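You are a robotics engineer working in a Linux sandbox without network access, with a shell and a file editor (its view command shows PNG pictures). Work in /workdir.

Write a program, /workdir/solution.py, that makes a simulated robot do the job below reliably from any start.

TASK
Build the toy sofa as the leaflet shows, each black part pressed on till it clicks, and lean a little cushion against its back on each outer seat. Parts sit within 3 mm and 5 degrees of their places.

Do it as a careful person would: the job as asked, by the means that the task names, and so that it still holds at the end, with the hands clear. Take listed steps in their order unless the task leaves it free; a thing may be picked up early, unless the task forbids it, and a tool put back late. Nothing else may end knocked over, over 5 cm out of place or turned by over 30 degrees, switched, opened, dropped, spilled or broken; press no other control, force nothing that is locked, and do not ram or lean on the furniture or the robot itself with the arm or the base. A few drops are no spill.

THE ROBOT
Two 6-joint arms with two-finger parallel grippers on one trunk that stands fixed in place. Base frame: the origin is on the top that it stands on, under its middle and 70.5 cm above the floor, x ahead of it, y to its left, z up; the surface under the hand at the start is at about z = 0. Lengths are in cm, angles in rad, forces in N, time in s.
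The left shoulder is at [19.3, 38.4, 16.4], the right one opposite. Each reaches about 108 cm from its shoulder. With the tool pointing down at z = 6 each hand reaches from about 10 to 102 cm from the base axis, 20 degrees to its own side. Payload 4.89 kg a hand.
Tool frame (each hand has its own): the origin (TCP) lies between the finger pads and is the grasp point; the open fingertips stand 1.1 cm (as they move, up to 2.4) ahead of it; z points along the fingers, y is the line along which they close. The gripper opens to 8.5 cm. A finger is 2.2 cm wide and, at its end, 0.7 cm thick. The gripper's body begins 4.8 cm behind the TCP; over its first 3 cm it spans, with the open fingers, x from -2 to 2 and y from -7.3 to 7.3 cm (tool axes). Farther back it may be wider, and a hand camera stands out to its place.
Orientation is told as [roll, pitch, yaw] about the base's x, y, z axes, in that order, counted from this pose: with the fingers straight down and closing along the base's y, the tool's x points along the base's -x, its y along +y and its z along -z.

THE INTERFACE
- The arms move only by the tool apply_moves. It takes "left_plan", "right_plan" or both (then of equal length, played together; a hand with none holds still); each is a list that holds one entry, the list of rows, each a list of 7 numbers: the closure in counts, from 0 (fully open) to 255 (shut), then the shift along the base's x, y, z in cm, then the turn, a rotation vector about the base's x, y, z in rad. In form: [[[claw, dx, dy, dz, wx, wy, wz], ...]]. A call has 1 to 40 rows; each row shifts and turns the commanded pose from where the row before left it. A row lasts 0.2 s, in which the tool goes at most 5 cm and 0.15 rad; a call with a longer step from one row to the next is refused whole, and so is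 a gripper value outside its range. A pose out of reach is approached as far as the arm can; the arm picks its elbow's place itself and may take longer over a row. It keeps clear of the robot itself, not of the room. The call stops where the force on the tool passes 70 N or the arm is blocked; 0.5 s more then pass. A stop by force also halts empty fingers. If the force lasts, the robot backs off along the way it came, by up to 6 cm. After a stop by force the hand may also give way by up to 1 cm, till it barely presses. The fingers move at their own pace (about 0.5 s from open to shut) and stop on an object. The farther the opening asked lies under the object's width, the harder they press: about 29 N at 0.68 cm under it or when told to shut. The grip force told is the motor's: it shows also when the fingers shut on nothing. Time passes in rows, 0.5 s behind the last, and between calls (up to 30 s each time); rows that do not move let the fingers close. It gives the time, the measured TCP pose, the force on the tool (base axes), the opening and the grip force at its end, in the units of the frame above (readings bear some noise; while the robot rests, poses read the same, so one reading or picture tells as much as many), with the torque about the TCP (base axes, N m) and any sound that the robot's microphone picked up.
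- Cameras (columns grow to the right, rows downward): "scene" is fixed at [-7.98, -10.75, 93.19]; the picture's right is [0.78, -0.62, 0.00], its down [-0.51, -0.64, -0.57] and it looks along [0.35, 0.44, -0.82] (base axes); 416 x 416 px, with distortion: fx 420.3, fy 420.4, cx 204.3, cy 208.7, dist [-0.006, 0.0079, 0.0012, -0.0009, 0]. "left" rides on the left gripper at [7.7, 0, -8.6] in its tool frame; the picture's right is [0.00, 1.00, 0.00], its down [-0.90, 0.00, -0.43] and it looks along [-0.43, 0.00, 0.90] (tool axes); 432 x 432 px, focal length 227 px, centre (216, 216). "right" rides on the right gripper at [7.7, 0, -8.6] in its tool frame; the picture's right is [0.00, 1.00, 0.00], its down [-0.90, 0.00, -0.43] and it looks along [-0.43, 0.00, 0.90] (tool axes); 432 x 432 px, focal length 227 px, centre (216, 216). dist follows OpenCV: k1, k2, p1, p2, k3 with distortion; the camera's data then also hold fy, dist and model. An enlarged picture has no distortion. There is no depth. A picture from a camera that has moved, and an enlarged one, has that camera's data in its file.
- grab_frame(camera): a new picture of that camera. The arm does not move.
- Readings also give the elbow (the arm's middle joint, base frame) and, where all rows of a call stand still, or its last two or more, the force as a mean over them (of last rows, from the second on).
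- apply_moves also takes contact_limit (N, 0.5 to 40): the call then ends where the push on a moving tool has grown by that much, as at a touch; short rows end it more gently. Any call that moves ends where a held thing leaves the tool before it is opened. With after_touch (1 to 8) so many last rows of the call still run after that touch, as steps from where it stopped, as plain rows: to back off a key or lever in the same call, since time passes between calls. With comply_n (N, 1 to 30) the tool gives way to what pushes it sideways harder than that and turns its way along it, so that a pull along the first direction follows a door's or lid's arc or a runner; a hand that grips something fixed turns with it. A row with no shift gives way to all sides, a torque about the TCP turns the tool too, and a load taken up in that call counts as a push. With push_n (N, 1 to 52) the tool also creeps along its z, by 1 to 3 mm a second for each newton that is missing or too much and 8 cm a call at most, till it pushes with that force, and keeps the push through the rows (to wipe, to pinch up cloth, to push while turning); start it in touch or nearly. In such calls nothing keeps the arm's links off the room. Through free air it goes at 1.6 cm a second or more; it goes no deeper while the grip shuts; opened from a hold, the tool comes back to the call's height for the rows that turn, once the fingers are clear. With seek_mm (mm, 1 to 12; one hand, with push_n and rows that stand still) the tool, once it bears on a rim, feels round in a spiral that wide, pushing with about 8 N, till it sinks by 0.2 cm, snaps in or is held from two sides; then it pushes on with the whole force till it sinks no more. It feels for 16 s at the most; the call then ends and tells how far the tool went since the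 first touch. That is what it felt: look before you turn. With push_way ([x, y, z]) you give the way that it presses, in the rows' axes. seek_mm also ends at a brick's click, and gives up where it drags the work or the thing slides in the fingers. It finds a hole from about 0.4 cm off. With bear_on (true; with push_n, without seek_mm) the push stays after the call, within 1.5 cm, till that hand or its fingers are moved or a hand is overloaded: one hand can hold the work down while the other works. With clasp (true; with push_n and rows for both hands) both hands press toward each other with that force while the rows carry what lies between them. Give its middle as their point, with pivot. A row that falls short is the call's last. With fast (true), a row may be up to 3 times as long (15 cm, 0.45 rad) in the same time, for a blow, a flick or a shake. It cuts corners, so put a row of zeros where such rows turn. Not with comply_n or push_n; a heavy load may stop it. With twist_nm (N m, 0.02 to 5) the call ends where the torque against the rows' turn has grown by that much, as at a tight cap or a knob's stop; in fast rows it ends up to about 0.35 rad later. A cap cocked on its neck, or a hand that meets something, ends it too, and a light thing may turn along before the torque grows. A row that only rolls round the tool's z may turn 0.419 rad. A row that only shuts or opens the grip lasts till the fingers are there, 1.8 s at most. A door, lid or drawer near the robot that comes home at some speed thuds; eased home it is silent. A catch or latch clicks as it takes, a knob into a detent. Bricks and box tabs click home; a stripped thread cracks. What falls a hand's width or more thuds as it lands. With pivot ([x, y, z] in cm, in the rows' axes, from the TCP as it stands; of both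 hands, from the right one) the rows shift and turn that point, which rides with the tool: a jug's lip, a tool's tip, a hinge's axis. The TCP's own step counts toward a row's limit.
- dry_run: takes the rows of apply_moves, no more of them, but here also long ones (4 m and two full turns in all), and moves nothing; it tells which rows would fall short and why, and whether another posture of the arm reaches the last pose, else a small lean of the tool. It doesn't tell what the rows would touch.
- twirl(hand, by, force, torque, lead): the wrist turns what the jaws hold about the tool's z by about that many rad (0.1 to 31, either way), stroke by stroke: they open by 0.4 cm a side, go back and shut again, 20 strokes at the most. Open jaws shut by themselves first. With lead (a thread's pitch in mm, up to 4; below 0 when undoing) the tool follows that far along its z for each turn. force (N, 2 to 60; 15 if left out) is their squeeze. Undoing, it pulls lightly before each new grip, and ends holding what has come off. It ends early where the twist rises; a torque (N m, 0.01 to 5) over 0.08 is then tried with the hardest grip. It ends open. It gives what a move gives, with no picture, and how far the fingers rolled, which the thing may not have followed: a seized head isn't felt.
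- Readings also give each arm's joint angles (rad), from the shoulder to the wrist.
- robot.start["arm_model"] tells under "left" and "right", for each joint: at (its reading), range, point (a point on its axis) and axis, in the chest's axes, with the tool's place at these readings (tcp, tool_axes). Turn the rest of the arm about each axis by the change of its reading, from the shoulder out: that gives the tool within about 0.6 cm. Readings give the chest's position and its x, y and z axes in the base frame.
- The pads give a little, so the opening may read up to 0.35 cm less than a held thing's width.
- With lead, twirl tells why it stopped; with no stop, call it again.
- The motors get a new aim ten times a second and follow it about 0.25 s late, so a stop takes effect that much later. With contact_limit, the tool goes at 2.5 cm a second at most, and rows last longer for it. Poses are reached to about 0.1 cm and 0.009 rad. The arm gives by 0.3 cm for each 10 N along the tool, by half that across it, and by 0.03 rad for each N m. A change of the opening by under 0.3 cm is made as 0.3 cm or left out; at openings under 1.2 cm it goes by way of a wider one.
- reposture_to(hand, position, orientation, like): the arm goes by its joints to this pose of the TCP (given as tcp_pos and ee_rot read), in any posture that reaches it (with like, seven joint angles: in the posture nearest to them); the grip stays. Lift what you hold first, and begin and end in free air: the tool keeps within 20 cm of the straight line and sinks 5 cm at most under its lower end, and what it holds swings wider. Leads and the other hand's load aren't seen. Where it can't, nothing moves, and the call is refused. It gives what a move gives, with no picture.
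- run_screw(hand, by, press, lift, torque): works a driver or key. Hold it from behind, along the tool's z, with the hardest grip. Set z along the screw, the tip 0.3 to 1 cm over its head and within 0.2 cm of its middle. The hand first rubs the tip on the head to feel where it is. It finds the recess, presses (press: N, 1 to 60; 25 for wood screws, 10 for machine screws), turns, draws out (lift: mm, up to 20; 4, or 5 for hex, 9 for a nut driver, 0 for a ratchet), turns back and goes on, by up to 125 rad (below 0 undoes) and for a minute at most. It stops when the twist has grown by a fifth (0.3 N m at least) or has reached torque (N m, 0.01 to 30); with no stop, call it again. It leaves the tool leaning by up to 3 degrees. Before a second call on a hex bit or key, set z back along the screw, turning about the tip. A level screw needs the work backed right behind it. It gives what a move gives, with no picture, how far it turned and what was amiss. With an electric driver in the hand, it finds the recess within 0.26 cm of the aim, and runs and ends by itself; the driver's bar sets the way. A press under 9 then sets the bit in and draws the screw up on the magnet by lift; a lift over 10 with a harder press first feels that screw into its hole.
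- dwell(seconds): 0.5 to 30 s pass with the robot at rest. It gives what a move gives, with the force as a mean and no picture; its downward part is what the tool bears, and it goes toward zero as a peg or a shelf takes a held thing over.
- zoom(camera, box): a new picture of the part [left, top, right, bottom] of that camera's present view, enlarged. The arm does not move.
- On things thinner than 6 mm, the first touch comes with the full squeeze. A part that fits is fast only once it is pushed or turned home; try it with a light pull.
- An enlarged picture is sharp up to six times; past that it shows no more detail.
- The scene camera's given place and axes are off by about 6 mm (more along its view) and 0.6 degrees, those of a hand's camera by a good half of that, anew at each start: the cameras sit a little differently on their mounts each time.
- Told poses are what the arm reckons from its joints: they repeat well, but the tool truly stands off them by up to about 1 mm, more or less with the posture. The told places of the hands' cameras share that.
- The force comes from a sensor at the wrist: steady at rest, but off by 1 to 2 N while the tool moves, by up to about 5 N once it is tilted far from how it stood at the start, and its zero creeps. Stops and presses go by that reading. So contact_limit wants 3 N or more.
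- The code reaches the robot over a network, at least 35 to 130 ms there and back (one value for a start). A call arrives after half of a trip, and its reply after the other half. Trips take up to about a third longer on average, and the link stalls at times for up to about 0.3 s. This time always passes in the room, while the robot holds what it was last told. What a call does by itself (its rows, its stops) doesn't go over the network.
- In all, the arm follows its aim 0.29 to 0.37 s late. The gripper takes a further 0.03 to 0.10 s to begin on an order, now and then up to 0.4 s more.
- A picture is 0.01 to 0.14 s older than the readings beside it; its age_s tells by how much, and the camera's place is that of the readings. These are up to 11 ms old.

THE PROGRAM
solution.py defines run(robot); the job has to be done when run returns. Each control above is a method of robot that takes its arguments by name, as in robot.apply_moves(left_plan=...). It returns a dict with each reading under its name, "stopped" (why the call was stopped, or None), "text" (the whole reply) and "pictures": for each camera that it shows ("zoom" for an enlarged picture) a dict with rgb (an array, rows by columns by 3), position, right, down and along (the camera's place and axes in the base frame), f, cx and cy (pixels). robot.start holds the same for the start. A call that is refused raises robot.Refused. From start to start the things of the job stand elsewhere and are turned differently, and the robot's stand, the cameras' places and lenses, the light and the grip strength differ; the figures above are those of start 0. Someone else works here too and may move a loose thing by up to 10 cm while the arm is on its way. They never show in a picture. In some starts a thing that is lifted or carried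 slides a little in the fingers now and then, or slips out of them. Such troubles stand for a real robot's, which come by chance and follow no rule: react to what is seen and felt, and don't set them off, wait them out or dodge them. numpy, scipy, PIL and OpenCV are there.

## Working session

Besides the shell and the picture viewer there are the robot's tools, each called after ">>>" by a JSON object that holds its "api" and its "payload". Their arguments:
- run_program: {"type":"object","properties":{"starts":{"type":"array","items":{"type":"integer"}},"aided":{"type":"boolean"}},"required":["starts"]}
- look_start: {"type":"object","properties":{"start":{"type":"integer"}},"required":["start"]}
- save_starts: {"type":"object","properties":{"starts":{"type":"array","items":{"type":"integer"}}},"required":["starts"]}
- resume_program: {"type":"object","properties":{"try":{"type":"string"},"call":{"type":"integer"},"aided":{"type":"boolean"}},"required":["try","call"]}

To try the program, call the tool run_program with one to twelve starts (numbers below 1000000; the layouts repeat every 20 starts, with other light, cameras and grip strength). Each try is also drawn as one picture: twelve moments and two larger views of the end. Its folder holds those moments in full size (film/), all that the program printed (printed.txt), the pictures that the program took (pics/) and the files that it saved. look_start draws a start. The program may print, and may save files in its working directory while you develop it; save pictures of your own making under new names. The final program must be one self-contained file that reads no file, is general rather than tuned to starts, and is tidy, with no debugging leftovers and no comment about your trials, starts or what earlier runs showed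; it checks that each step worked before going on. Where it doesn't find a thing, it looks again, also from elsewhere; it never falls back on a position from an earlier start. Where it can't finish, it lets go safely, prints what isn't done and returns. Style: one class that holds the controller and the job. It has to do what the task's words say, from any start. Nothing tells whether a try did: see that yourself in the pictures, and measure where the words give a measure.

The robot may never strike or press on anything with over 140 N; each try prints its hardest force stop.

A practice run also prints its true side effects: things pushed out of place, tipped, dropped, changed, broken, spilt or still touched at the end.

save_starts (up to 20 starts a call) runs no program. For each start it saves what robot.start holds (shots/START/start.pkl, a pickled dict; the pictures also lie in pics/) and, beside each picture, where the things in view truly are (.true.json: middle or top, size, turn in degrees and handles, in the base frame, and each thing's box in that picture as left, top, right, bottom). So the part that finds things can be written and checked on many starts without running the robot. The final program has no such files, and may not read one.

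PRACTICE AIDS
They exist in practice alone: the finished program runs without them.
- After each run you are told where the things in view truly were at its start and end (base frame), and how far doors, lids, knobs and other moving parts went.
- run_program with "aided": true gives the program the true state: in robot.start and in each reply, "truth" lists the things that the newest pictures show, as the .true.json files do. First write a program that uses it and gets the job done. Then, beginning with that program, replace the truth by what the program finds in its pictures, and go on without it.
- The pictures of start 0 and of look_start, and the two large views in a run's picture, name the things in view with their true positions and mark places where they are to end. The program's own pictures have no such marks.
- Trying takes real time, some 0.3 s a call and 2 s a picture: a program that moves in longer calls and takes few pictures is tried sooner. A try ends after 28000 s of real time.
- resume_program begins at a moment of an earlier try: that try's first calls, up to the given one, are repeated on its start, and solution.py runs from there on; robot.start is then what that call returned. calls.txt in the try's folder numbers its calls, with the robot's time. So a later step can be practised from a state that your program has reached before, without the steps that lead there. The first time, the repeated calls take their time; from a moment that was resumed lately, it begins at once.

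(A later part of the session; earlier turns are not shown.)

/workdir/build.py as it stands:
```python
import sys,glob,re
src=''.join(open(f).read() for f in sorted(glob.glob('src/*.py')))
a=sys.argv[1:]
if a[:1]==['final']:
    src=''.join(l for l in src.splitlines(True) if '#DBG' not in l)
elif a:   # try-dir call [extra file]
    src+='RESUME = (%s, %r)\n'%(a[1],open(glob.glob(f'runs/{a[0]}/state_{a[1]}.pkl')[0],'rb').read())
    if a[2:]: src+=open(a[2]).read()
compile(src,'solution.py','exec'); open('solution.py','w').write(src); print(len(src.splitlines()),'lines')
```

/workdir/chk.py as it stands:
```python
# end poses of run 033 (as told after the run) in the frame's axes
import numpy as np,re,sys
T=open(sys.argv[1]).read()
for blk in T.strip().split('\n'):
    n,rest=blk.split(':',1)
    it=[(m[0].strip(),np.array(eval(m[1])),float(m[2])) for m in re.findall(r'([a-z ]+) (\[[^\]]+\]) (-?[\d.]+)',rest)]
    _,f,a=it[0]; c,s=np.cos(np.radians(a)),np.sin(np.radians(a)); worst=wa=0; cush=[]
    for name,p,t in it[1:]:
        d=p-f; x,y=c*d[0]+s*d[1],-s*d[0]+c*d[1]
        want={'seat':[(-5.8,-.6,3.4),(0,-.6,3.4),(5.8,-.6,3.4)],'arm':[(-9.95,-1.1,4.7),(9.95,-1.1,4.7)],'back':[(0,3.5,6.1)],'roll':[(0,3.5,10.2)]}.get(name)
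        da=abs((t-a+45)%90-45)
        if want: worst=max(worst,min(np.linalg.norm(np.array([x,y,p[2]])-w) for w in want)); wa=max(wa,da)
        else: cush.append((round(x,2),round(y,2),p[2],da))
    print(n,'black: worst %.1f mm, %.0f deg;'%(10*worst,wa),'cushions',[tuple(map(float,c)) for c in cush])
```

```bash
cd /workdir && cat > end044.txt <<'EOF'
120: frame [30.6,30.6,1.8] -157; cushion [25.7,27.0,6.7] -156; cushion [36.5,31.6,6.7] -156; seat [30.3,31.1,3.4] -66; seat [25.0,28.8,3.4] -157; seat [35.6,33.5,3.4] -156; arm [21.0,27.6,4.7] 23; arm [39.2,35.6,4.7] -157; back [32.0,27.4,6.1] -157; roll [32.0,27.4,10.2] -157
127: frame [32.1,42.6,1.8] 2; cushion [26.3,43.9,6.7] 1; cushion [37.8,44.2,6.7] 2; seat [32.1,42.0,3.4] -89; seat [26.3,41.9,3.4] -89; seat [37.9,42.2,3.4] 2; arm [42.1,41.8,4.7] -179; arm [22.2,41.3,4.7] 2; back [32.0,46.1,6.1] -179; roll [32.0,46.1,10.2] 1
112: frame [35.8,26.2,1.8] -10; cushion [41.8,26.7,6.7] -9; cushion [30.4,28.5,6.7] -9; seat [35.7,25.6,3.4] -99; seat [30.0,26.6,3.4] -99; seat [41.5,24.7,3.4] -9; arm [45.5,23.5,4.7] 171; arm [25.8,26.8,4.7] -9; back [36.4,29.7,6.1] 171; roll [36.4,29.7,10.2] -10
134: frame [34.3,42.3,1.8] 0; cushion [28.5,43.7,6.7] 0; cushion [40.0,43.7,6.7] 0; seat [28.4,41.8,3.4] 179; seat [40.0,41.7,3.4] 0; seat [34.2,41.7,3.4] -90; arm [24.3,41.3,4.7] 0; arm [44.2,41.2,4.7] 0; back [34.3,45.8,6.1] 0; roll [34.3,45.8,10.2] 180
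117: frame [24.7,39.9,1.8] -73; cushion [27.7,34.8,6.7] -73; cushion [24.4,45.8,6.7] -73; seat [24.1,39.7,3.4] -163; seat [25.8,34.2,3.4] -164; seat [22.4,45.3,3.4] -163; arm [20.8,49.1,4.7] 107; arm [26.5,30.0,4.7] -73; back [28.0,40.9,6.1] 107; roll [28.0,40.9,10.2] -73
140: frame [30.6,30.7,1.8] -157; cushion [25.8,27.1,6.7] -157; cushion [36.4,31.6,6.7] -157; seat [30.4,31.2,3.4] -67; seat [35.7,33.5,3.4] -66; seat [25.0,29.0,3.4] 114; arm [21.0,27.8,4.7] 24; arm [39.3,35.6,4.7] -157; back [32.0,27.5,6.1] -157; roll [32.0,27.5,10.2] -157
93: frame [34.8,5.8,1.8] 8; cushion [40.3,8.1,6.7] 9; cushion [28.9,6.4,6.7] 8; seat [34.9,5.2,3.4] 98; seat [40.6,6.0,3.4] 8; seat [29.1,4.4,3.4] 8; arm [44.8,6.2,4.7] -172; arm [25.1,3.3,4.7] 9; back [34.3,9.3,6.1] 8; roll [34.3,9.3,10.2] 8
95: frame [26.7,-4.2,1.8] -169; cushion [21.3,-6.7,6.7] -169; cushion [32.7,-4.6,6.7] -169; seat [26.6,-3.6,3.4] -79; seat [32.3,-2.6,3.4] -79; seat [20.9,-4.7,3.4] 11; arm [36.3,-1.3,4.7] 11; arm [16.8,-5.0,4.7] 10; back [27.4,-7.7,6.1] -169; roll [27.4,-7.7,10.2] -169
96: frame [29.6,1.8,1.8] 167; cushion [23.7,1.7,6.7] 167; cushion [34.8,-0.8,6.7] 167; seat [29.7,2.4,3.4] -103; seat [35.3,1.1,3.4] -103; seat [24.0,3.7,3.4] -13; arm [20.1,5.1,4.7] -12; arm [39.5,0.7,4.7] 167; back [28.8,-1.6,6.1] -13; roll [28.8,-1.6,10.2] -13
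98: frame [36.2,5.5,1.8] 174; cushion [30.3,4.7,6.7] 174; cushion [41.8,3.5,6.7] 174; seat [36.3,6.1,3.4] 174; seat [42.0,5.5,3.4] -96; seat [30.5,6.7,3.4] -6; arm [26.4,7.6,4.7] 173; arm [46.2,5.5,4.7] 174; back [35.8,2.0,6.1] 174; roll [35.8,2.0,10.2] 174
99: frame [32.7,-1.9,1.8] 20; cushion [37.5,1.5,6.7] 21; cushion [26.7,-2.6,6.7] 21; seat [32.9,-2.4,3.4] -70; seat [27.5,-4.4,3.4] -160; seat [38.3,-0.4,3.4] -160; arm [42.4,0.6,4.7] -160; arm [23.7,-6.4,4.7] 20; back [31.5,1.4,6.1] -159; roll [31.5,1.4,10.2] 20
101: frame [24.1,-1.1,1.8] -136; cushion [20.9,-6.2,6.7] -136; cushion [29.2,1.8,6.7] -136; seat [23.7,-0.7,3.4] 134; seat [19.5,-4.7,3.4] 135; seat [27.9,3.3,3.4] -136; arm [16.2,-7.3,4.7] 45; arm [30.5,6.6,4.7] -136; back [26.6,-3.6,6.1] -136; roll [26.6,-3.6,10.2] -135
EOF
python3 chk.py end044.txt; grep -H -B3 -A4 "lowered \[[^]]* 1.29" runs/044_*/log.txt | cut -c1-200; grep -H "dry " runs/044_*/log.txt | sed 's/log.txt:\[\([0-9]*\).*dry/ \1/; s/hand would fall short: row [0-9, ]*(row [0-9]*://' | cut -c6-120 | awk '{k=$1 $3 $4 $5; if(k!=p) print; p=k}' | head -30
```

```text
120 black: worst 1.6 mm, 1 deg; cushions [(5.92, 1.4, 6.7, 1.0), (-5.82, 1.38, 6.7, 1.0)]
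127 black: worst 1.5 mm, 1 deg; cushions [(-5.75, 1.5, 6.7, 1.0), (5.75, 1.4, 6.7, 0.0)]
112 black: worst 1.4 mm, 1 deg; cushions [(5.82, 1.53, 6.7, 1.0), (-5.72, 1.33, 6.7, 1.0)]
134 black: worst 1.4 mm, 1 deg; cushions [(-5.8, 1.4, 6.7, 0.0), (5.7, 1.4, 6.7, 0.0)]
117 black: worst 0.9 mm, 1 deg; cushions [(5.75, 1.38, 6.7, 0.0), (-5.73, 1.44, 6.7, 0.0)]
140 black: worst 0.6 mm, 1 deg; cushions [(5.83, 1.44, 6.7, 0.0), (-5.69, 1.44, 6.7, 0.0)]
93 black: worst 1.0 mm, 1 deg; cushions [(5.77, 1.51, 6.7, 1.0), (-5.76, 1.42, 6.7, 0.0)]
95 black: worst 1.0 mm, 1 deg; cushions [(5.78, 1.42, 6.7, 0.0), (-5.81, 1.54, 6.7, 0.0)]
96 black: worst 0.9 mm, 1 deg; cushions [(5.73, 1.42, 6.7, 0.0), (-5.65, 1.36, 6.7, 0.0)]
98 black: worst 0.5 mm, 1 deg; cushions [(5.78, 1.41, 6.7, 0.0), (-5.78, 1.4, 6.7, 0.0)]
99 black: worst 1.3 mm, 1 deg; cushions [(5.67, 1.55, 6.7, 1.0), (-5.88, 1.39, 6.7, 1.0)]
101 black: worst 0.8 mm, 1 deg; cushions [(5.84, 1.45, 6.7, 0.0), (-5.68, 1.46, 6.7, 0.0)]
runs/044_start93/log.txt-[189 369s] in hand 53.0 0.45 0.77 [ 0.25 -0.   -0.23] 0.848 6.61
runs/044_start93/log.txt-[194 373s] in hand 49.0 0.9 0.9 [ 0.27  0.   -0.24] 0.913 6.61
runs/044_start93/log.txt-[195 373s] check frame 150.0 0.93 [-0.04  0.03 -0.  ] 0.236
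runs/044_start93/log.txt:[198 378s] lowered [-0.02  0.05  1.29] [0.4, -2.9, 1.0] stopped in row 6 (right hand): the force on the tool changed by as much as was asked; the commanded pose now lies on th
runs/044_start93/log.txt-[199 384s]   > stopped in row 4 (right hand): it sank and bears again, or is held from two sides; the commanded pose is now t snap 
runs/044_start93/log.txt-[199 384s] seek [-0.26 -0.11  0.16] ['the right tool went since the first touch: [-0.25, -0.18, -1.12]']
runs/044_start93/log.txt-[201 388s] ===== right arm
runs/044_start93/log.txt-[204 391s] stock [23.83 25.79] ba2(34.6,32.5,3.8)0.84 ar0(23.7,25.6,1.6)0.97 cu2(46.9,-8.5,2.8)0.96 he2(27.9,31.9,1.7)0.94 cu2(48.0,-15.9,2.8)0.92
044_start112/ 151 left [37.13  3.6   2.84] left  the arm would meet the robot's body; short by 0.9 cm and 0.0 rad; 
044_start112/ 270 left [36.51 29.6  11.87] left  the arm would meet the robot's body; short by 1.2 cm and 0.0 rad; 
044_start117/ 38 left [21.07 46.28 11.42] left  the arm would meet the robot's body; short by 1.9 cm and 0.105 rad;
044_start117/ 42 left [21.36 45.9  11.42] left  the arm would meet the robot's body; short by 1.2 cm and 0.07 rad; 
044_start117/ 91 right [22.04 45.23  4.66] right  the arm would meet the robot's body; short by 0.4 cm and 0.035 ra
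044_start120/ 227 left [14.7  30.96 16.8 ] left  the arm would meet the robot's body; short by 0.3 cm and 0.052 rad
044_start120/ 239 right [27.02 12.59  2.53] right  the arm would meet the robot's body; short by 1.0 cm and 0.0 rad
044_start120/ 345 left [32.06 27.34 11.87] left  the arm would meet the robot's body; short by 0.9 cm and 0.0 rad; 
044_start127/ 169 left [32.16 20.01  3.18] left  the arm would meet the robot's body; short by 0.6 cm and 0.017 rad
044_start134/ 161 left [38.76 23.34  2.84] left  the arm would meet the robot's body; short by 0.5 cm and 0.0 rad; 
044_start134/ 165 left [38.31 23.21  2.84] left  the arm would meet the robot's body; short by 0.6 cm and 0.017 rad
044_start134/ 171 right [37.63 23.99  3.3 ] right  the arm would meet the robot's body; short by 0.8 cm and 0.0 rad
044_start140/ 260 right [27.06 12.72  2.53] right  the arm would meet the robot's body; short by 3.5 cm and 0.122 r
044_start140/ 276 right [27.35 12.88  2.84] right  the arm would meet the robot's body; short by 1.0 cm and 0.0 rad
044_start140/ 366 left [32.   27.51 11.87] left  the arm would meet the robot's body; short by 0.9 cm and 0.0 rad; 
044_start96/ 170 right [21.06 43.46 21.02] right  the arm would meet the robot's body; short by 1.2 cm and 0.0 rad;
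```

```bash
cd /workdir && python3 build.py final && cp solution.py final_v3.py && awk 'length>120' solution.py | wc -l; grep -c DBG solution.py; wc solution.py; python3 -c "import ast;ast.parse(open('solution.py').read())"; sed -n 1,400p solution.py
```

```text
1810 lines
0
0
 1810 12395 99824 solution.py
"""Builds the toy sofa with two arms and their hand cameras. Lengths are in cm, angles in rad."""
import collections
import contextlib
import functools
import itertools
from types import SimpleNamespace as Record

import cv2
import numpy as np
from scipy.spatial.transform import Rotation

# ---------------------------------------------------------------- poses

HANDS = ("right", "left")
UP = np.array([0.0, 0.0, 1.0])
FINGERS_DOWN = np.diag([-1.0, 1.0, -1.0])
MIRROR = np.diag([1.0, -1.0, 1.0, 1.0])


def pose(position=(0, 0, 0), rotation=None):
    matrix = np.eye(4)
    matrix[:3, 3] = position
    if rotation is not None:
        matrix[:3, :3] = rotation
    return matrix


def spin(vector):
    return cv2.Rodrigues(np.asarray(vector, float))[0]


def spin_of(rotation):
    return Rotation.from_matrix(rotation).as_rotvec()


def flat_pose(x, y, z, yaw):
    return pose((x, y, z), spin(UP * yaw))


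def facing_down(position, yaw=0.0, pitch=0.0):
    """A tool pose with the fingers down."""
    return pose(position, spin(UP * yaw) @ spin((0, pitch, 0)) @ FINGERS_DOWN)


def yaw_of(matrix):
    return np.arctan2(matrix[1, 0], matrix[0, 0])


def inverse(matrix):
    return pose(-matrix[:3, :3].T @ matrix[:3, 3], matrix[:3, :3].T)


def carry(matrix, points):
    return np.asarray(points, float) @ matrix[:3, :3].T + matrix[:3, 3]


def shifted(matrix, shift):
    return pose(matrix[:3, 3] + shift, matrix[:3, :3])


def backed(tool, by):
    """A tool pose drawn back along its fingers."""
    return shifted(tool, -by * tool[:3, 2])


def unit(vector):
    return vector / (np.linalg.norm(vector, axis=-1, keepdims=True) + 1e-12)


def apart(a, b):
    """Distance and angle between two poses."""
    cosine = (np.trace(a[:3, :3].T @ b[:3, :3]) - 1) / 2
    return np.linalg.norm(a[:3, 3] - b[:3, 3]), np.arccos(np.clip(cosine, -1, 1))


def line(a, b, step=4.5, turn=0.13):
    """The poses on the straight way from a to b, without a."""
    shift, twist = b[:3, 3] - a[:3, 3], spin_of(b[:3, :3] @ a[:3, :3].T)
    count = int(max(1, np.ceil(np.linalg.norm(shift) / step), np.ceil(np.linalg.norm(twist) / turn)))
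    return [pose(a[:3, 3] + shift * k / count, spin(twist * k / count) @ a[:3, :3]) for k in range(1, count + 1)]


def box_distance(points, boxes):
    """Signed distance of points from the nearest of the boxes, (pose, half sizes) each."""
    columns = np.ascontiguousarray(np.reshape(points, (-1, 3)).T)
    nearest = np.full(columns.shape[1], np.inf)
    for place, half in boxes:
        beyond = np.abs(place[:3, :3].T @ (columns - place[:3, 3:])) - half[:, None]
        nearest = np.minimum(nearest, np.sqrt((np.maximum(beyond, 0) ** 2).sum(0)) + np.minimum(beyond.max(0), 0))
    return nearest.reshape(points.shape[:-1])


def tilt_of(tools):
    """The angle between the fingers and straight down."""
    return np.arccos(np.clip(-tools[..., 2, 2], -1, 1))


CORNERS = np.array(list(itertools.product((-1.0, 1.0), repeat=3)))

# ---------------------------------------------------------------- the robot's body

# The right arm's measures; the left arm is its mirror image.
SHOULDER = np.array([6.0, -42.0, 16.4])
UPPER_ARM, FOREARM, SIDE_STEP, WRIST_STEP, TOOL_LENGTH = 42.5, 39.2, 13.4, 10.0, 24.2
JOINT_LOW = np.array([-2.9, -1.55, 0.25, -1.05, 0.35, -2.98])
JOINT_HIGH = np.array([2.9, 1.85, 2.82, 4.6, 2.79, 2.98])
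CAMERA_PLACE = np.array([7.7, 0.0, -8.6])
CAMERA_ALONG = np.array([-0.4305, 0.0, 0.9026])
FULL_OPENING = 8.5
MAST = np.array([[0, 0, 3, 5.2], [0, 0, 9, 4.5], [6, 0, 13.5, 3.6], [0, 0, 14, 4], [-6, 0, 13.5, 3.6]]
                + [[-0.33 * k, 0, 15 + k, 3.2] for k in range(4, 70, 4)])


def other_hand(hand):
    return HANDS[hand == "right"]


def shoulder_of(hand):
    return SHOULDER * [1, 1 if hand == "right" else -1, 1]


def all_joints(hand, tools):
    """Joint angles (N, 6) for tool poses with the elbow up; NaN where they are out of reach."""
    tools = np.reshape(tools, (-1, 4, 4))
    if hand == "left":
        tools = MIRROR @ tools @ MIRROR
    (xx, xy, xz), (zx, zy, zz) = tools[:, :3, 0].T, tools[:, :3, 2].T
    dx, dy, dz = (tools[:, :3, 3] - TOOL_LENGTH * tools[:, :3, 2] - SHOULDER).T
    radius = np.hypot(dx, dy)
    pan = np.arctan2(dy, dx) - np.arcsin(SIDE_STEP / np.maximum(radius, SIDE_STEP))
    c, s = np.cos(pan), np.sin(pan)
    z_out, z_side, x_out, x_side = zx * c + zy * s, zy * c - zx * s, xx * c + xy * s, xy * c - xx * s
    pitch = np.arctan2(-z_out, -zz)
    cp, sp = np.cos(pitch), np.sin(pitch)
    out, high = dx * c + dy * s - WRIST_STEP * cp, dz + WRIST_STEP * sp
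    cosine = np.clip((out ** 2 + high ** 2 - UPPER_ARM ** 2 - FOREARM ** 2) / (2 * UPPER_ARM * FOREARM), -1, 1)
    elbow = np.arccos(cosine)
    lift = np.arctan2(out, high) - np.arctan2(FOREARM * np.sin(elbow), UPPER_ARM + FOREARM * cosine)
    side = np.arccos(np.clip(z_side, -1, 1))
    roll = np.arctan2(x_side * np.sin(side) + z_side * (x_out * sp + xz * cp), xz * sp - x_out * cp)
    angles = np.stack([pan, lift, elbow, lift + elbow - pitch, side, roll], 1)
    reached = (radius > SIDE_STEP + 2.5) & ((angles > JOINT_LOW) & (angles < JOINT_HIGH)).all(1)
    return np.where(reached[:, None], angles, np.nan)


def joints_for(hand, tool):
    angles = all_joints(hand, tool)[0]
    return None if np.isnan(angles[0]) else angles


def arm_shape(hand, angles):
    """Tool poses (N, 4, 4) and the arm's covering spheres (N, M, 4) for rows of joint angles."""
    pan, lift, elbow, wrist, side, roll = np.atleast_2d(angles).T[:, :, None]
    out = np.hstack([np.cos(pan), np.sin(pan), 0 * pan])
    left = np.hstack([-np.sin(pan), np.cos(pan), 0 * pan])
    pitch = lift + elbow - wrist
    link = np.cos(pitch) * out - np.sin(pitch) * UP
    z = np.cos(side) * left - np.sin(side) * (np.sin(pitch) * out + np.cos(pitch) * UP)
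    x = -np.cos(roll) * link - np.sin(roll) * np.cross(z, link)
    top = SHOULDER + 0 * out
    bend = top + UPPER_ARM * (np.sin(lift) * out + np.cos(lift) * UP)
    end = bend + FOREARM * (np.sin(lift + elbow) * out + np.cos(lift + elbow) * UP)
    centre = end + SIDE_STEP * left + WRIST_STEP * link
    tools = np.tile(np.eye(4), (len(out), 1, 1))
    tools[:, :3] = np.stack([x, np.cross(z, x), z, centre + TOOL_LENGTH * z], -1)
    balls = [(top - 13 * UP, 7.6), (top - 6 * UP, 6.2), (top + UP, 6.3), (top + 7 * left, 6.1), (top + 15 * left, 6.6)]
    balls += [(top + 13.8 * left + (bend - top) * k / 7, 6.2 if k in (1, 7) else 5.2) for k in range(1, 8)]
    balls += [(bend + 7 * left, 6.0), (bend + left, 6.0)]
    balls += [(bend + 0.7 * left + (end - bend) * k / 7, 4.6) for k in range(1, 7)]
    balls += [(end + k * left, 4.5) for k in (-1, 6.5, SIDE_STEP)]
    balls += [(centre - k * link, 4.5) for k in (11.5, 5)] + [(centre + k * z, 4.5) for k in (-1.5, 4, 9)]
    spheres = np.stack([np.hstack([place, np.full((len(out), 1), radius)]) for place, radius in balls], 1)
    if hand == "left":
        return MIRROR @ tools @ MIRROR, spheres * [1, -1, 1, 1]
    return tools, spheres


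def stations(hand, start, end):
    """Rows of joint angles that a way from start to end might pass, the plainest first."""
    def beside(angles, shifts):
        rows = all_joints(hand, [shifted(arm_shape(hand, angles)[0][0], shift) for shift in shifts])
        return list(rows[np.abs(rows - angles).max(1) < 2])

    rows, chance = [(start + end) / 2], np.random.default_rng(0)
    for by in (3, 7, 12, 20):
        rows += beside(start, [by * UP]) + beside(end, [by * UP])
    for (up, out), angles in itertools.product(((5, 5), (12, 12), (2, 10)), (start, end)):
        rows += beside(angles, ring(up * UP, out, 6)[0])
    for share, (lift, elbow) in itertools.product((0.0, 0.5, 1.0), ((0.1, 1.5), (-0.3, 1.9))):
        pan, roll = (start + (end - start) * share)[[0, 5]]
        rows.append([pan, lift, elbow, lift + elbow, np.pi / 2, roll])
    scattered = start + chance.random((90, 1)) * (end - start) + chance.normal(0, 0.35, (90, 6))
    return np.vstack([rows, scattered.clip(JOINT_LOW + 0.1, JOINT_HIGH - 0.1)])


def swing(hand, start, end):
    """Rows of joint angles from start to end, two for each row of a move."""
    tools = arm_shape(hand, np.linspace(start, end, 9))[0]
    shift, turn = np.max([apart(a, b) for a, b in zip(tools, tools[1:])], 0) * 8
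    count = 1 + int(max(shift / 3.8, turn / 0.13, np.abs(end - start).max() / 0.16))
    return np.linspace(start, end, 2 * count + 1)


TRUNK_SPHERES, WRIST_SPHERES = 12, 20   # the spheres up to the elbow, and from the wrist on
BULK = np.r_[[0] * 3, [2.1] * 11, [3.0] * 6, 3.8, [2.2] * 6, 1.2][:, None]   # what an arm needs beyond each sphere


def tip_reach(opening):
    """How far the fingertips stand ahead of the TCP."""
    return 1.1 + 5.715 * (np.sqrt(1 - (opening / 11.43 - 0.11) ** 2) - 0.774)


def hand_spheres(opening):
    """Covering spheres of the gripper and its camera in the tool's frame."""
    y, tip = opening / 2, tip_reach(opening)
    pads = [[x, s * (y + 0.38), tip - z, 0.38] for s in (-1, 1) for z in (0.38, 1.4, 2.6) for x in (-0.72, 0, 0.72)]
    links = [(y + 0.8, tip - 1.4, 0.65), (y + 0.8, tip - 2.6, 0.65), (y + 0.9, tip - 4.4, 1.4), (y + 1.1, -5.6, 2.0),
             (3.6, -8.0, 2.3), *np.linspace((y + 2.4, tip - 5.3, 1.25), (5.9, -6.6 - y / 2, 1.3), 3)]
    links = [[0, s * side, z, radius] for s in (-1, 1) for side, z, radius in links]
    body = [[0, 0, -8.8, 4.0], [0, 0, -12, 4.2], [7.9, 0, -9.8, 2.9], [5, 0, -11.5, 2.2], [-3.9, 0, -9.6, 2.6],
            [-3.9, 0, -11.4, 2.6]]
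    return np.array(pads + links + body)


def box_spheres(half, radius=0.9):
    """Spheres that fill a box."""
    axes = [np.linspace(radius - h, h - radius, max(2, int(2 * h / 1.3))) for h in half]
    return np.array([[x, y, z, radius] for x in axes[0] for y in axes[1] for z in axes[2]])


def moved_spheres(tools, spheres):
    tools = np.reshape(tools, (-1, 4, 4))
    centres = spheres[:, :3] @ tools[:, :3, :3].transpose(0, 2, 1) + tools[:, None, :3, 3]
    return np.concatenate([centres, np.broadcast_to(spheres[:, 3:], centres.shape[:2] + (1,))], -1)


def box_gap(spheres, boxes):
    """Least gap between spheres and the table or the boxes, for each pose of a path."""
    return (np.minimum(box_distance(spheres[..., :3], boxes), spheres[..., 2]) - spheres[..., 3]).min(-1)


def sphere_gap(a, b):
    """Least gap between two sets of spheres, for each pose of a path."""
    a, b = a[..., :, None, :], b[..., None, :, :]
    return (np.linalg.norm(a[..., :3] - b[..., :3], axis=-1) - a[..., 3] - b[..., 3]).min((-1, -2))

# ---------------------------------------------------------------- the things of the job


def ring(centre, radius, count=10):
    """Points and tangents of a level circle."""
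    angles = np.arange(count) * 2 * np.pi / count
    spokes = np.c_[np.cos(angles), np.sin(angles), 0 * angles]
    return centre + radius * spokes, np.cross(UP, spokes)


def square(centre, half, reach, count=4):
    """Points and tangents along the sides of a level square."""
    spokes = np.repeat(ring(0, 1, 4)[0], count, 0)
    ways = np.cross(UP, spokes)
    return centre + half * spokes + ways * np.tile(np.linspace(-reach, reach, count), 4)[:, None], ways


def joined(lines):
    return [np.vstack(column) for column in zip(*lines)]


def make_kind(name, half, radius, finish, **more):
    """A box with rounded edges; its outline is traced from seeds on the edges and corners of its core."""
    half = np.array(half, float)
    core, spacing = half - radius, max(0.3, half.max() / 20)
    seeds, ways, signs = [], [], []
    for axis, corner in itertools.product(range(3), CORNERS):
        count = int(round(2 * core[axis] / spacing))
        for share in (np.arange(count) + 0.5) / max(count, 1) * 2 - 1:
            way = np.eye(3)[axis]
            seeds.append(core * (corner * (1 - way) + share * way))
            ways.append(way * corner)
            signs.append(corner * (1 - way))
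    count = int(2 * np.pi * radius / spacing) if radius > 0.4 else 0
    for k, corner in itertools.product(range(count), CORNERS):
        height = (2 * k + 1) / count - 1
        seeds.append(core * corner)
        ways.append(np.r_[np.sqrt(1 - height ** 2) * np.array([np.cos(2.4 * k), np.sin(2.4 * k)]), height])
        signs.append(corner)
    plain = dict(solids=[((0, 0, 0), half)], rim=False, skin=None, lines=None, seams=None, holes=[], press_at=[0])
    return Record(name=name, half=half, radius=radius, finish=finish, seeds=np.array(seeds), ways=np.array(ways),
                  signs=np.array(signs), **{**plain, **more})


def pillow(half):
    """Points on a cushion that is thickest in its middle and thins out to its seams."""
    u, v, side = np.array(list(itertools.product(*[np.sin(np.linspace(-1, 1, 11) * np.pi / 2)] * 2, (-1, 1)))).T
    return np.c_[u, side * ((1 - np.abs(u) ** 3) * (1 - np.abs(v) ** 3)) ** 0.68, v] * half


def make_tray(name, length, width, height, rails=()):
    """A tray, with rails across it at the given x; its origin lies in the middle of its rim's level."""
    ends = (0.25 - length / 2, length / 2 - 0.25, *rails)
    walls = [((x, 0, 0.2 - height / 2), (0.25, width / 2, height / 2)) for x in ends]
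    walls += [((0, s * (width / 2 - 0.25), 0.2 - height / 2), (length / 2, 0.25, height / 2)) for s in (-1, 1)]
    floor = ((0, 0, 0.2 - height + TRAY_FLOOR / 2), (length / 2, width / 2, TRAY_FLOOR / 2))
    return make_kind(name, (length / 2, width / 2, 0.2), 0.2, WOOD, solids=walls + [floor], level=height - 0.2,
                     rim=True)


# How a surface differs from what lies round it: both rows of `cues` weigh the step in log colour across its
# outline, and so does `edge`. Glossy faces mirror the table, and so fade, once seen flatter than `grazing`.
# A part is looked for where the colour is at least `alike`, and believed in from a score of `sure` on.
BLACK = Record(cues=np.array([[2.3, 0, -1.4], [3.0, 0, -3.0]]), edge=np.array([1.0, 0.2, -0.6]), grazing=0.33,
               alike=0.65, sure=0.6)
CREAM = Record(cues=np.array([[0, 0, -2.0], [4.0, 0, -4.0]]), edge=np.array([0.4, 0, -1.0]), grazing=0.0,
               alike=0.3, sure=0.76)
WOOD = Record(cues=np.array([[-3.5, -1.5, 0], [-3.5, -1.5, 0]]), edge=None, grazing=0.0)
CREAM_ON_BLACK = Record(cues=np.array([[0, 0, -2.0], [0, -1.0, 0]]), edge=CREAM.edge)
SEAM = Record(edge=BLACK.edge)

TRAY_FLOOR = 0.5
PLATE_TOP = 0.8     # above the frame's origin; the frame's +y points to the sofa's rear
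SEAT_PEGS = [(x, -0.6) for x in (-5.8, 0, 5.8)]
ROUND_PEGS = [(s * x, y) for s in (-1, 1) for x, y in ((9.95, -2.9), (9.95, 0.7), (6.0, 3.5))]

FRAME = make_kind(
    "frame", (11.1, 4.7, PLATE_TOP), 0.3, WOOD, level=1.6,
    solids=[((0, 0, -0.4), (11.1, 4.7, 1.2))] + [((*at, 1.3), (0.6, 0.6, 0.5)) for at in SEAT_PEGS]
    + [((*at, 1.35), (0.38, 0.38, 0.55)) for at in ROUND_PEGS],
    lines=joined([square((*at, 1.78), 0.454, 0.33) for at in SEAT_PEGS]
                 + [ring((*at, 1.88), 0.25) for at in ROUND_PEGS]))
SEAT = make_kind("seat", (2.8, 2.8, 1.0), 0.5, BLACK, seams=square((0, 0, 1.0), 2.2, 1.8, 6), holes=[(0, 0, 0.6)])
ARM = make_kind("arm", (1.1, 3.3, 2.3), 0.5, BLACK, holes=[(0, -1.8, 0.4), (0, 1.8, 0.4)],
                seams=(np.linspace((0, -2.5, 2.32), (0, 2.5, 2.32), 14), np.tile((0.0, 1, 0), (14, 1))))
BACK = make_kind("back", (11.1, 1.1, 3.3), 0.5, BLACK, holes=[(-6, 0, 0.4), (6, 0, 0.4)], press_at=[3.4, -3.4, 6, -6],
                 solids=[((0, 0, 0), (11.1, 1.1, 3.3)), ((0, 0, 3.7), (1.7, 0.38, 0.4))],
                 lines=joined([np.multiply(ring((x, 0, 3.95), 0.39), [[[1]], [[-1]]]) for x in (-1.3, 1.3)]))
ROLL = make_kind("head roll", (2.6, 1.1, 1.2), 0.95, BLACK, holes=[(-1.3, 0, 0.4), (1.3, 0, 0.4)])
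CUSHION = make_kind("cushion", (2.3, 0.75, 2.3), 0.5, CREAM, skin=pillow((2.3, 0.75, 2.3)))
LONG_TRAY = make_tray("tray of seats", 32.0, 15.0, 1.6, rails=(11.4, 13.6))
WIDE_TRAY = make_tray("tray of arms", 27.0, 18.0, 1.4)

# Each kind of part, how many there are, and which of its axes may be upright, with a penalty for the rare ones.
PARTS = {kind.name: Record(kind=kind, count=count, axes=axes) for kind, count, axes in (
    (SEAT, 3, {2: 0, 0: 0.1}), (ARM, 2, {0: 0, 2: 0, 1: 0.1}), (BACK, 1, {2: 0, 1: 0.05}), (ROLL, 1, {2: 0, 0: 0.2}),
    (CUSHION, 2, {2: 0, 1: 0.03}))}

# The 24 ways to turn a box onto its own axes.
QUARTER_TURNS = np.round(Rotation.create_group("O").as_matrix())


def make_thing(kind, place, score=1.0):
    """`riders` are the parts that sit on the thing, each with its pose on it."""
    return Record(kind=kind, pose=place, score=score, riders=[])


def members(thing):
    return [(thing.kind, np.eye(4))] + [(rider.kind, seat) for rider, seat in thing.riders]


def boxes_of(thing):
    return [(thing.pose @ seat @ pose(middle), np.array(half))
            for kind, seat in members(thing) for middle, half in kind.solids]


def height_of(kind, rotation):
    """How far the middle of a part lies above its lowest point."""
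    return np.abs(rotation[2]) @ (kind.half - kind.radius) + kind.radius


def resting(kind, axis):
    """A part on the table with the given axis upright, or a frame or tray as it stands."""
    if kind.finish is WOOD:
        return pose(UP * kind.level)
    rotation = np.roll(np.eye(3), 2 - axis, 0)
    return pose(UP * (kind.half[axis] + TRAY_FLOOR / 2), rotation)

# ---------------------------------------------------------------- pictures

SPHERE_POINTS = 1.06 * unit(np.array([p for p in itertools.product((-1.0, 0, 1), repeat=3) if any(p)]))


def camera_at(tool):
    """Where a hand's camera would be with the tool at this pose."""
    axes = np.stack([[0, 1, 0], np.cross(CAMERA_ALONG, [0, 1, 0]), CAMERA_ALONG], 1)
    return Record(pose=tool @ pose(CAMERA_PLACE, axes), f=227.0, centre=np.array([215.5, 215.5]))


def project(view, points):
    local = (points - view.pose[:3, 3]) @ view.pose[:3, :3]
    return local[..., :2] / np.maximum(local[..., 2:], 0.3) * view.f + view.centre


def remount(view, mount):
    """Corrects the camera's told pose by its error on the mount: a shift and a turn in the tool's axes."""
    axes = view.tool[:3, :3]
    view.pose = pose(view.told[:3, 3] + axes @ mount[:3], spin(axes @ mount[3:]) @ view.told[:3, :3])


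def make_view(data, hand, tool, opening, mount, spheres):
    """A picture in log colours, blanked where the fingers or the given spheres of the robot are in the way."""
    smooth = cv2.GaussianBlur(data["rgb"].astype(np.float32), (0, 0), 0.8)
    image = np.log(smooth + 6)
```

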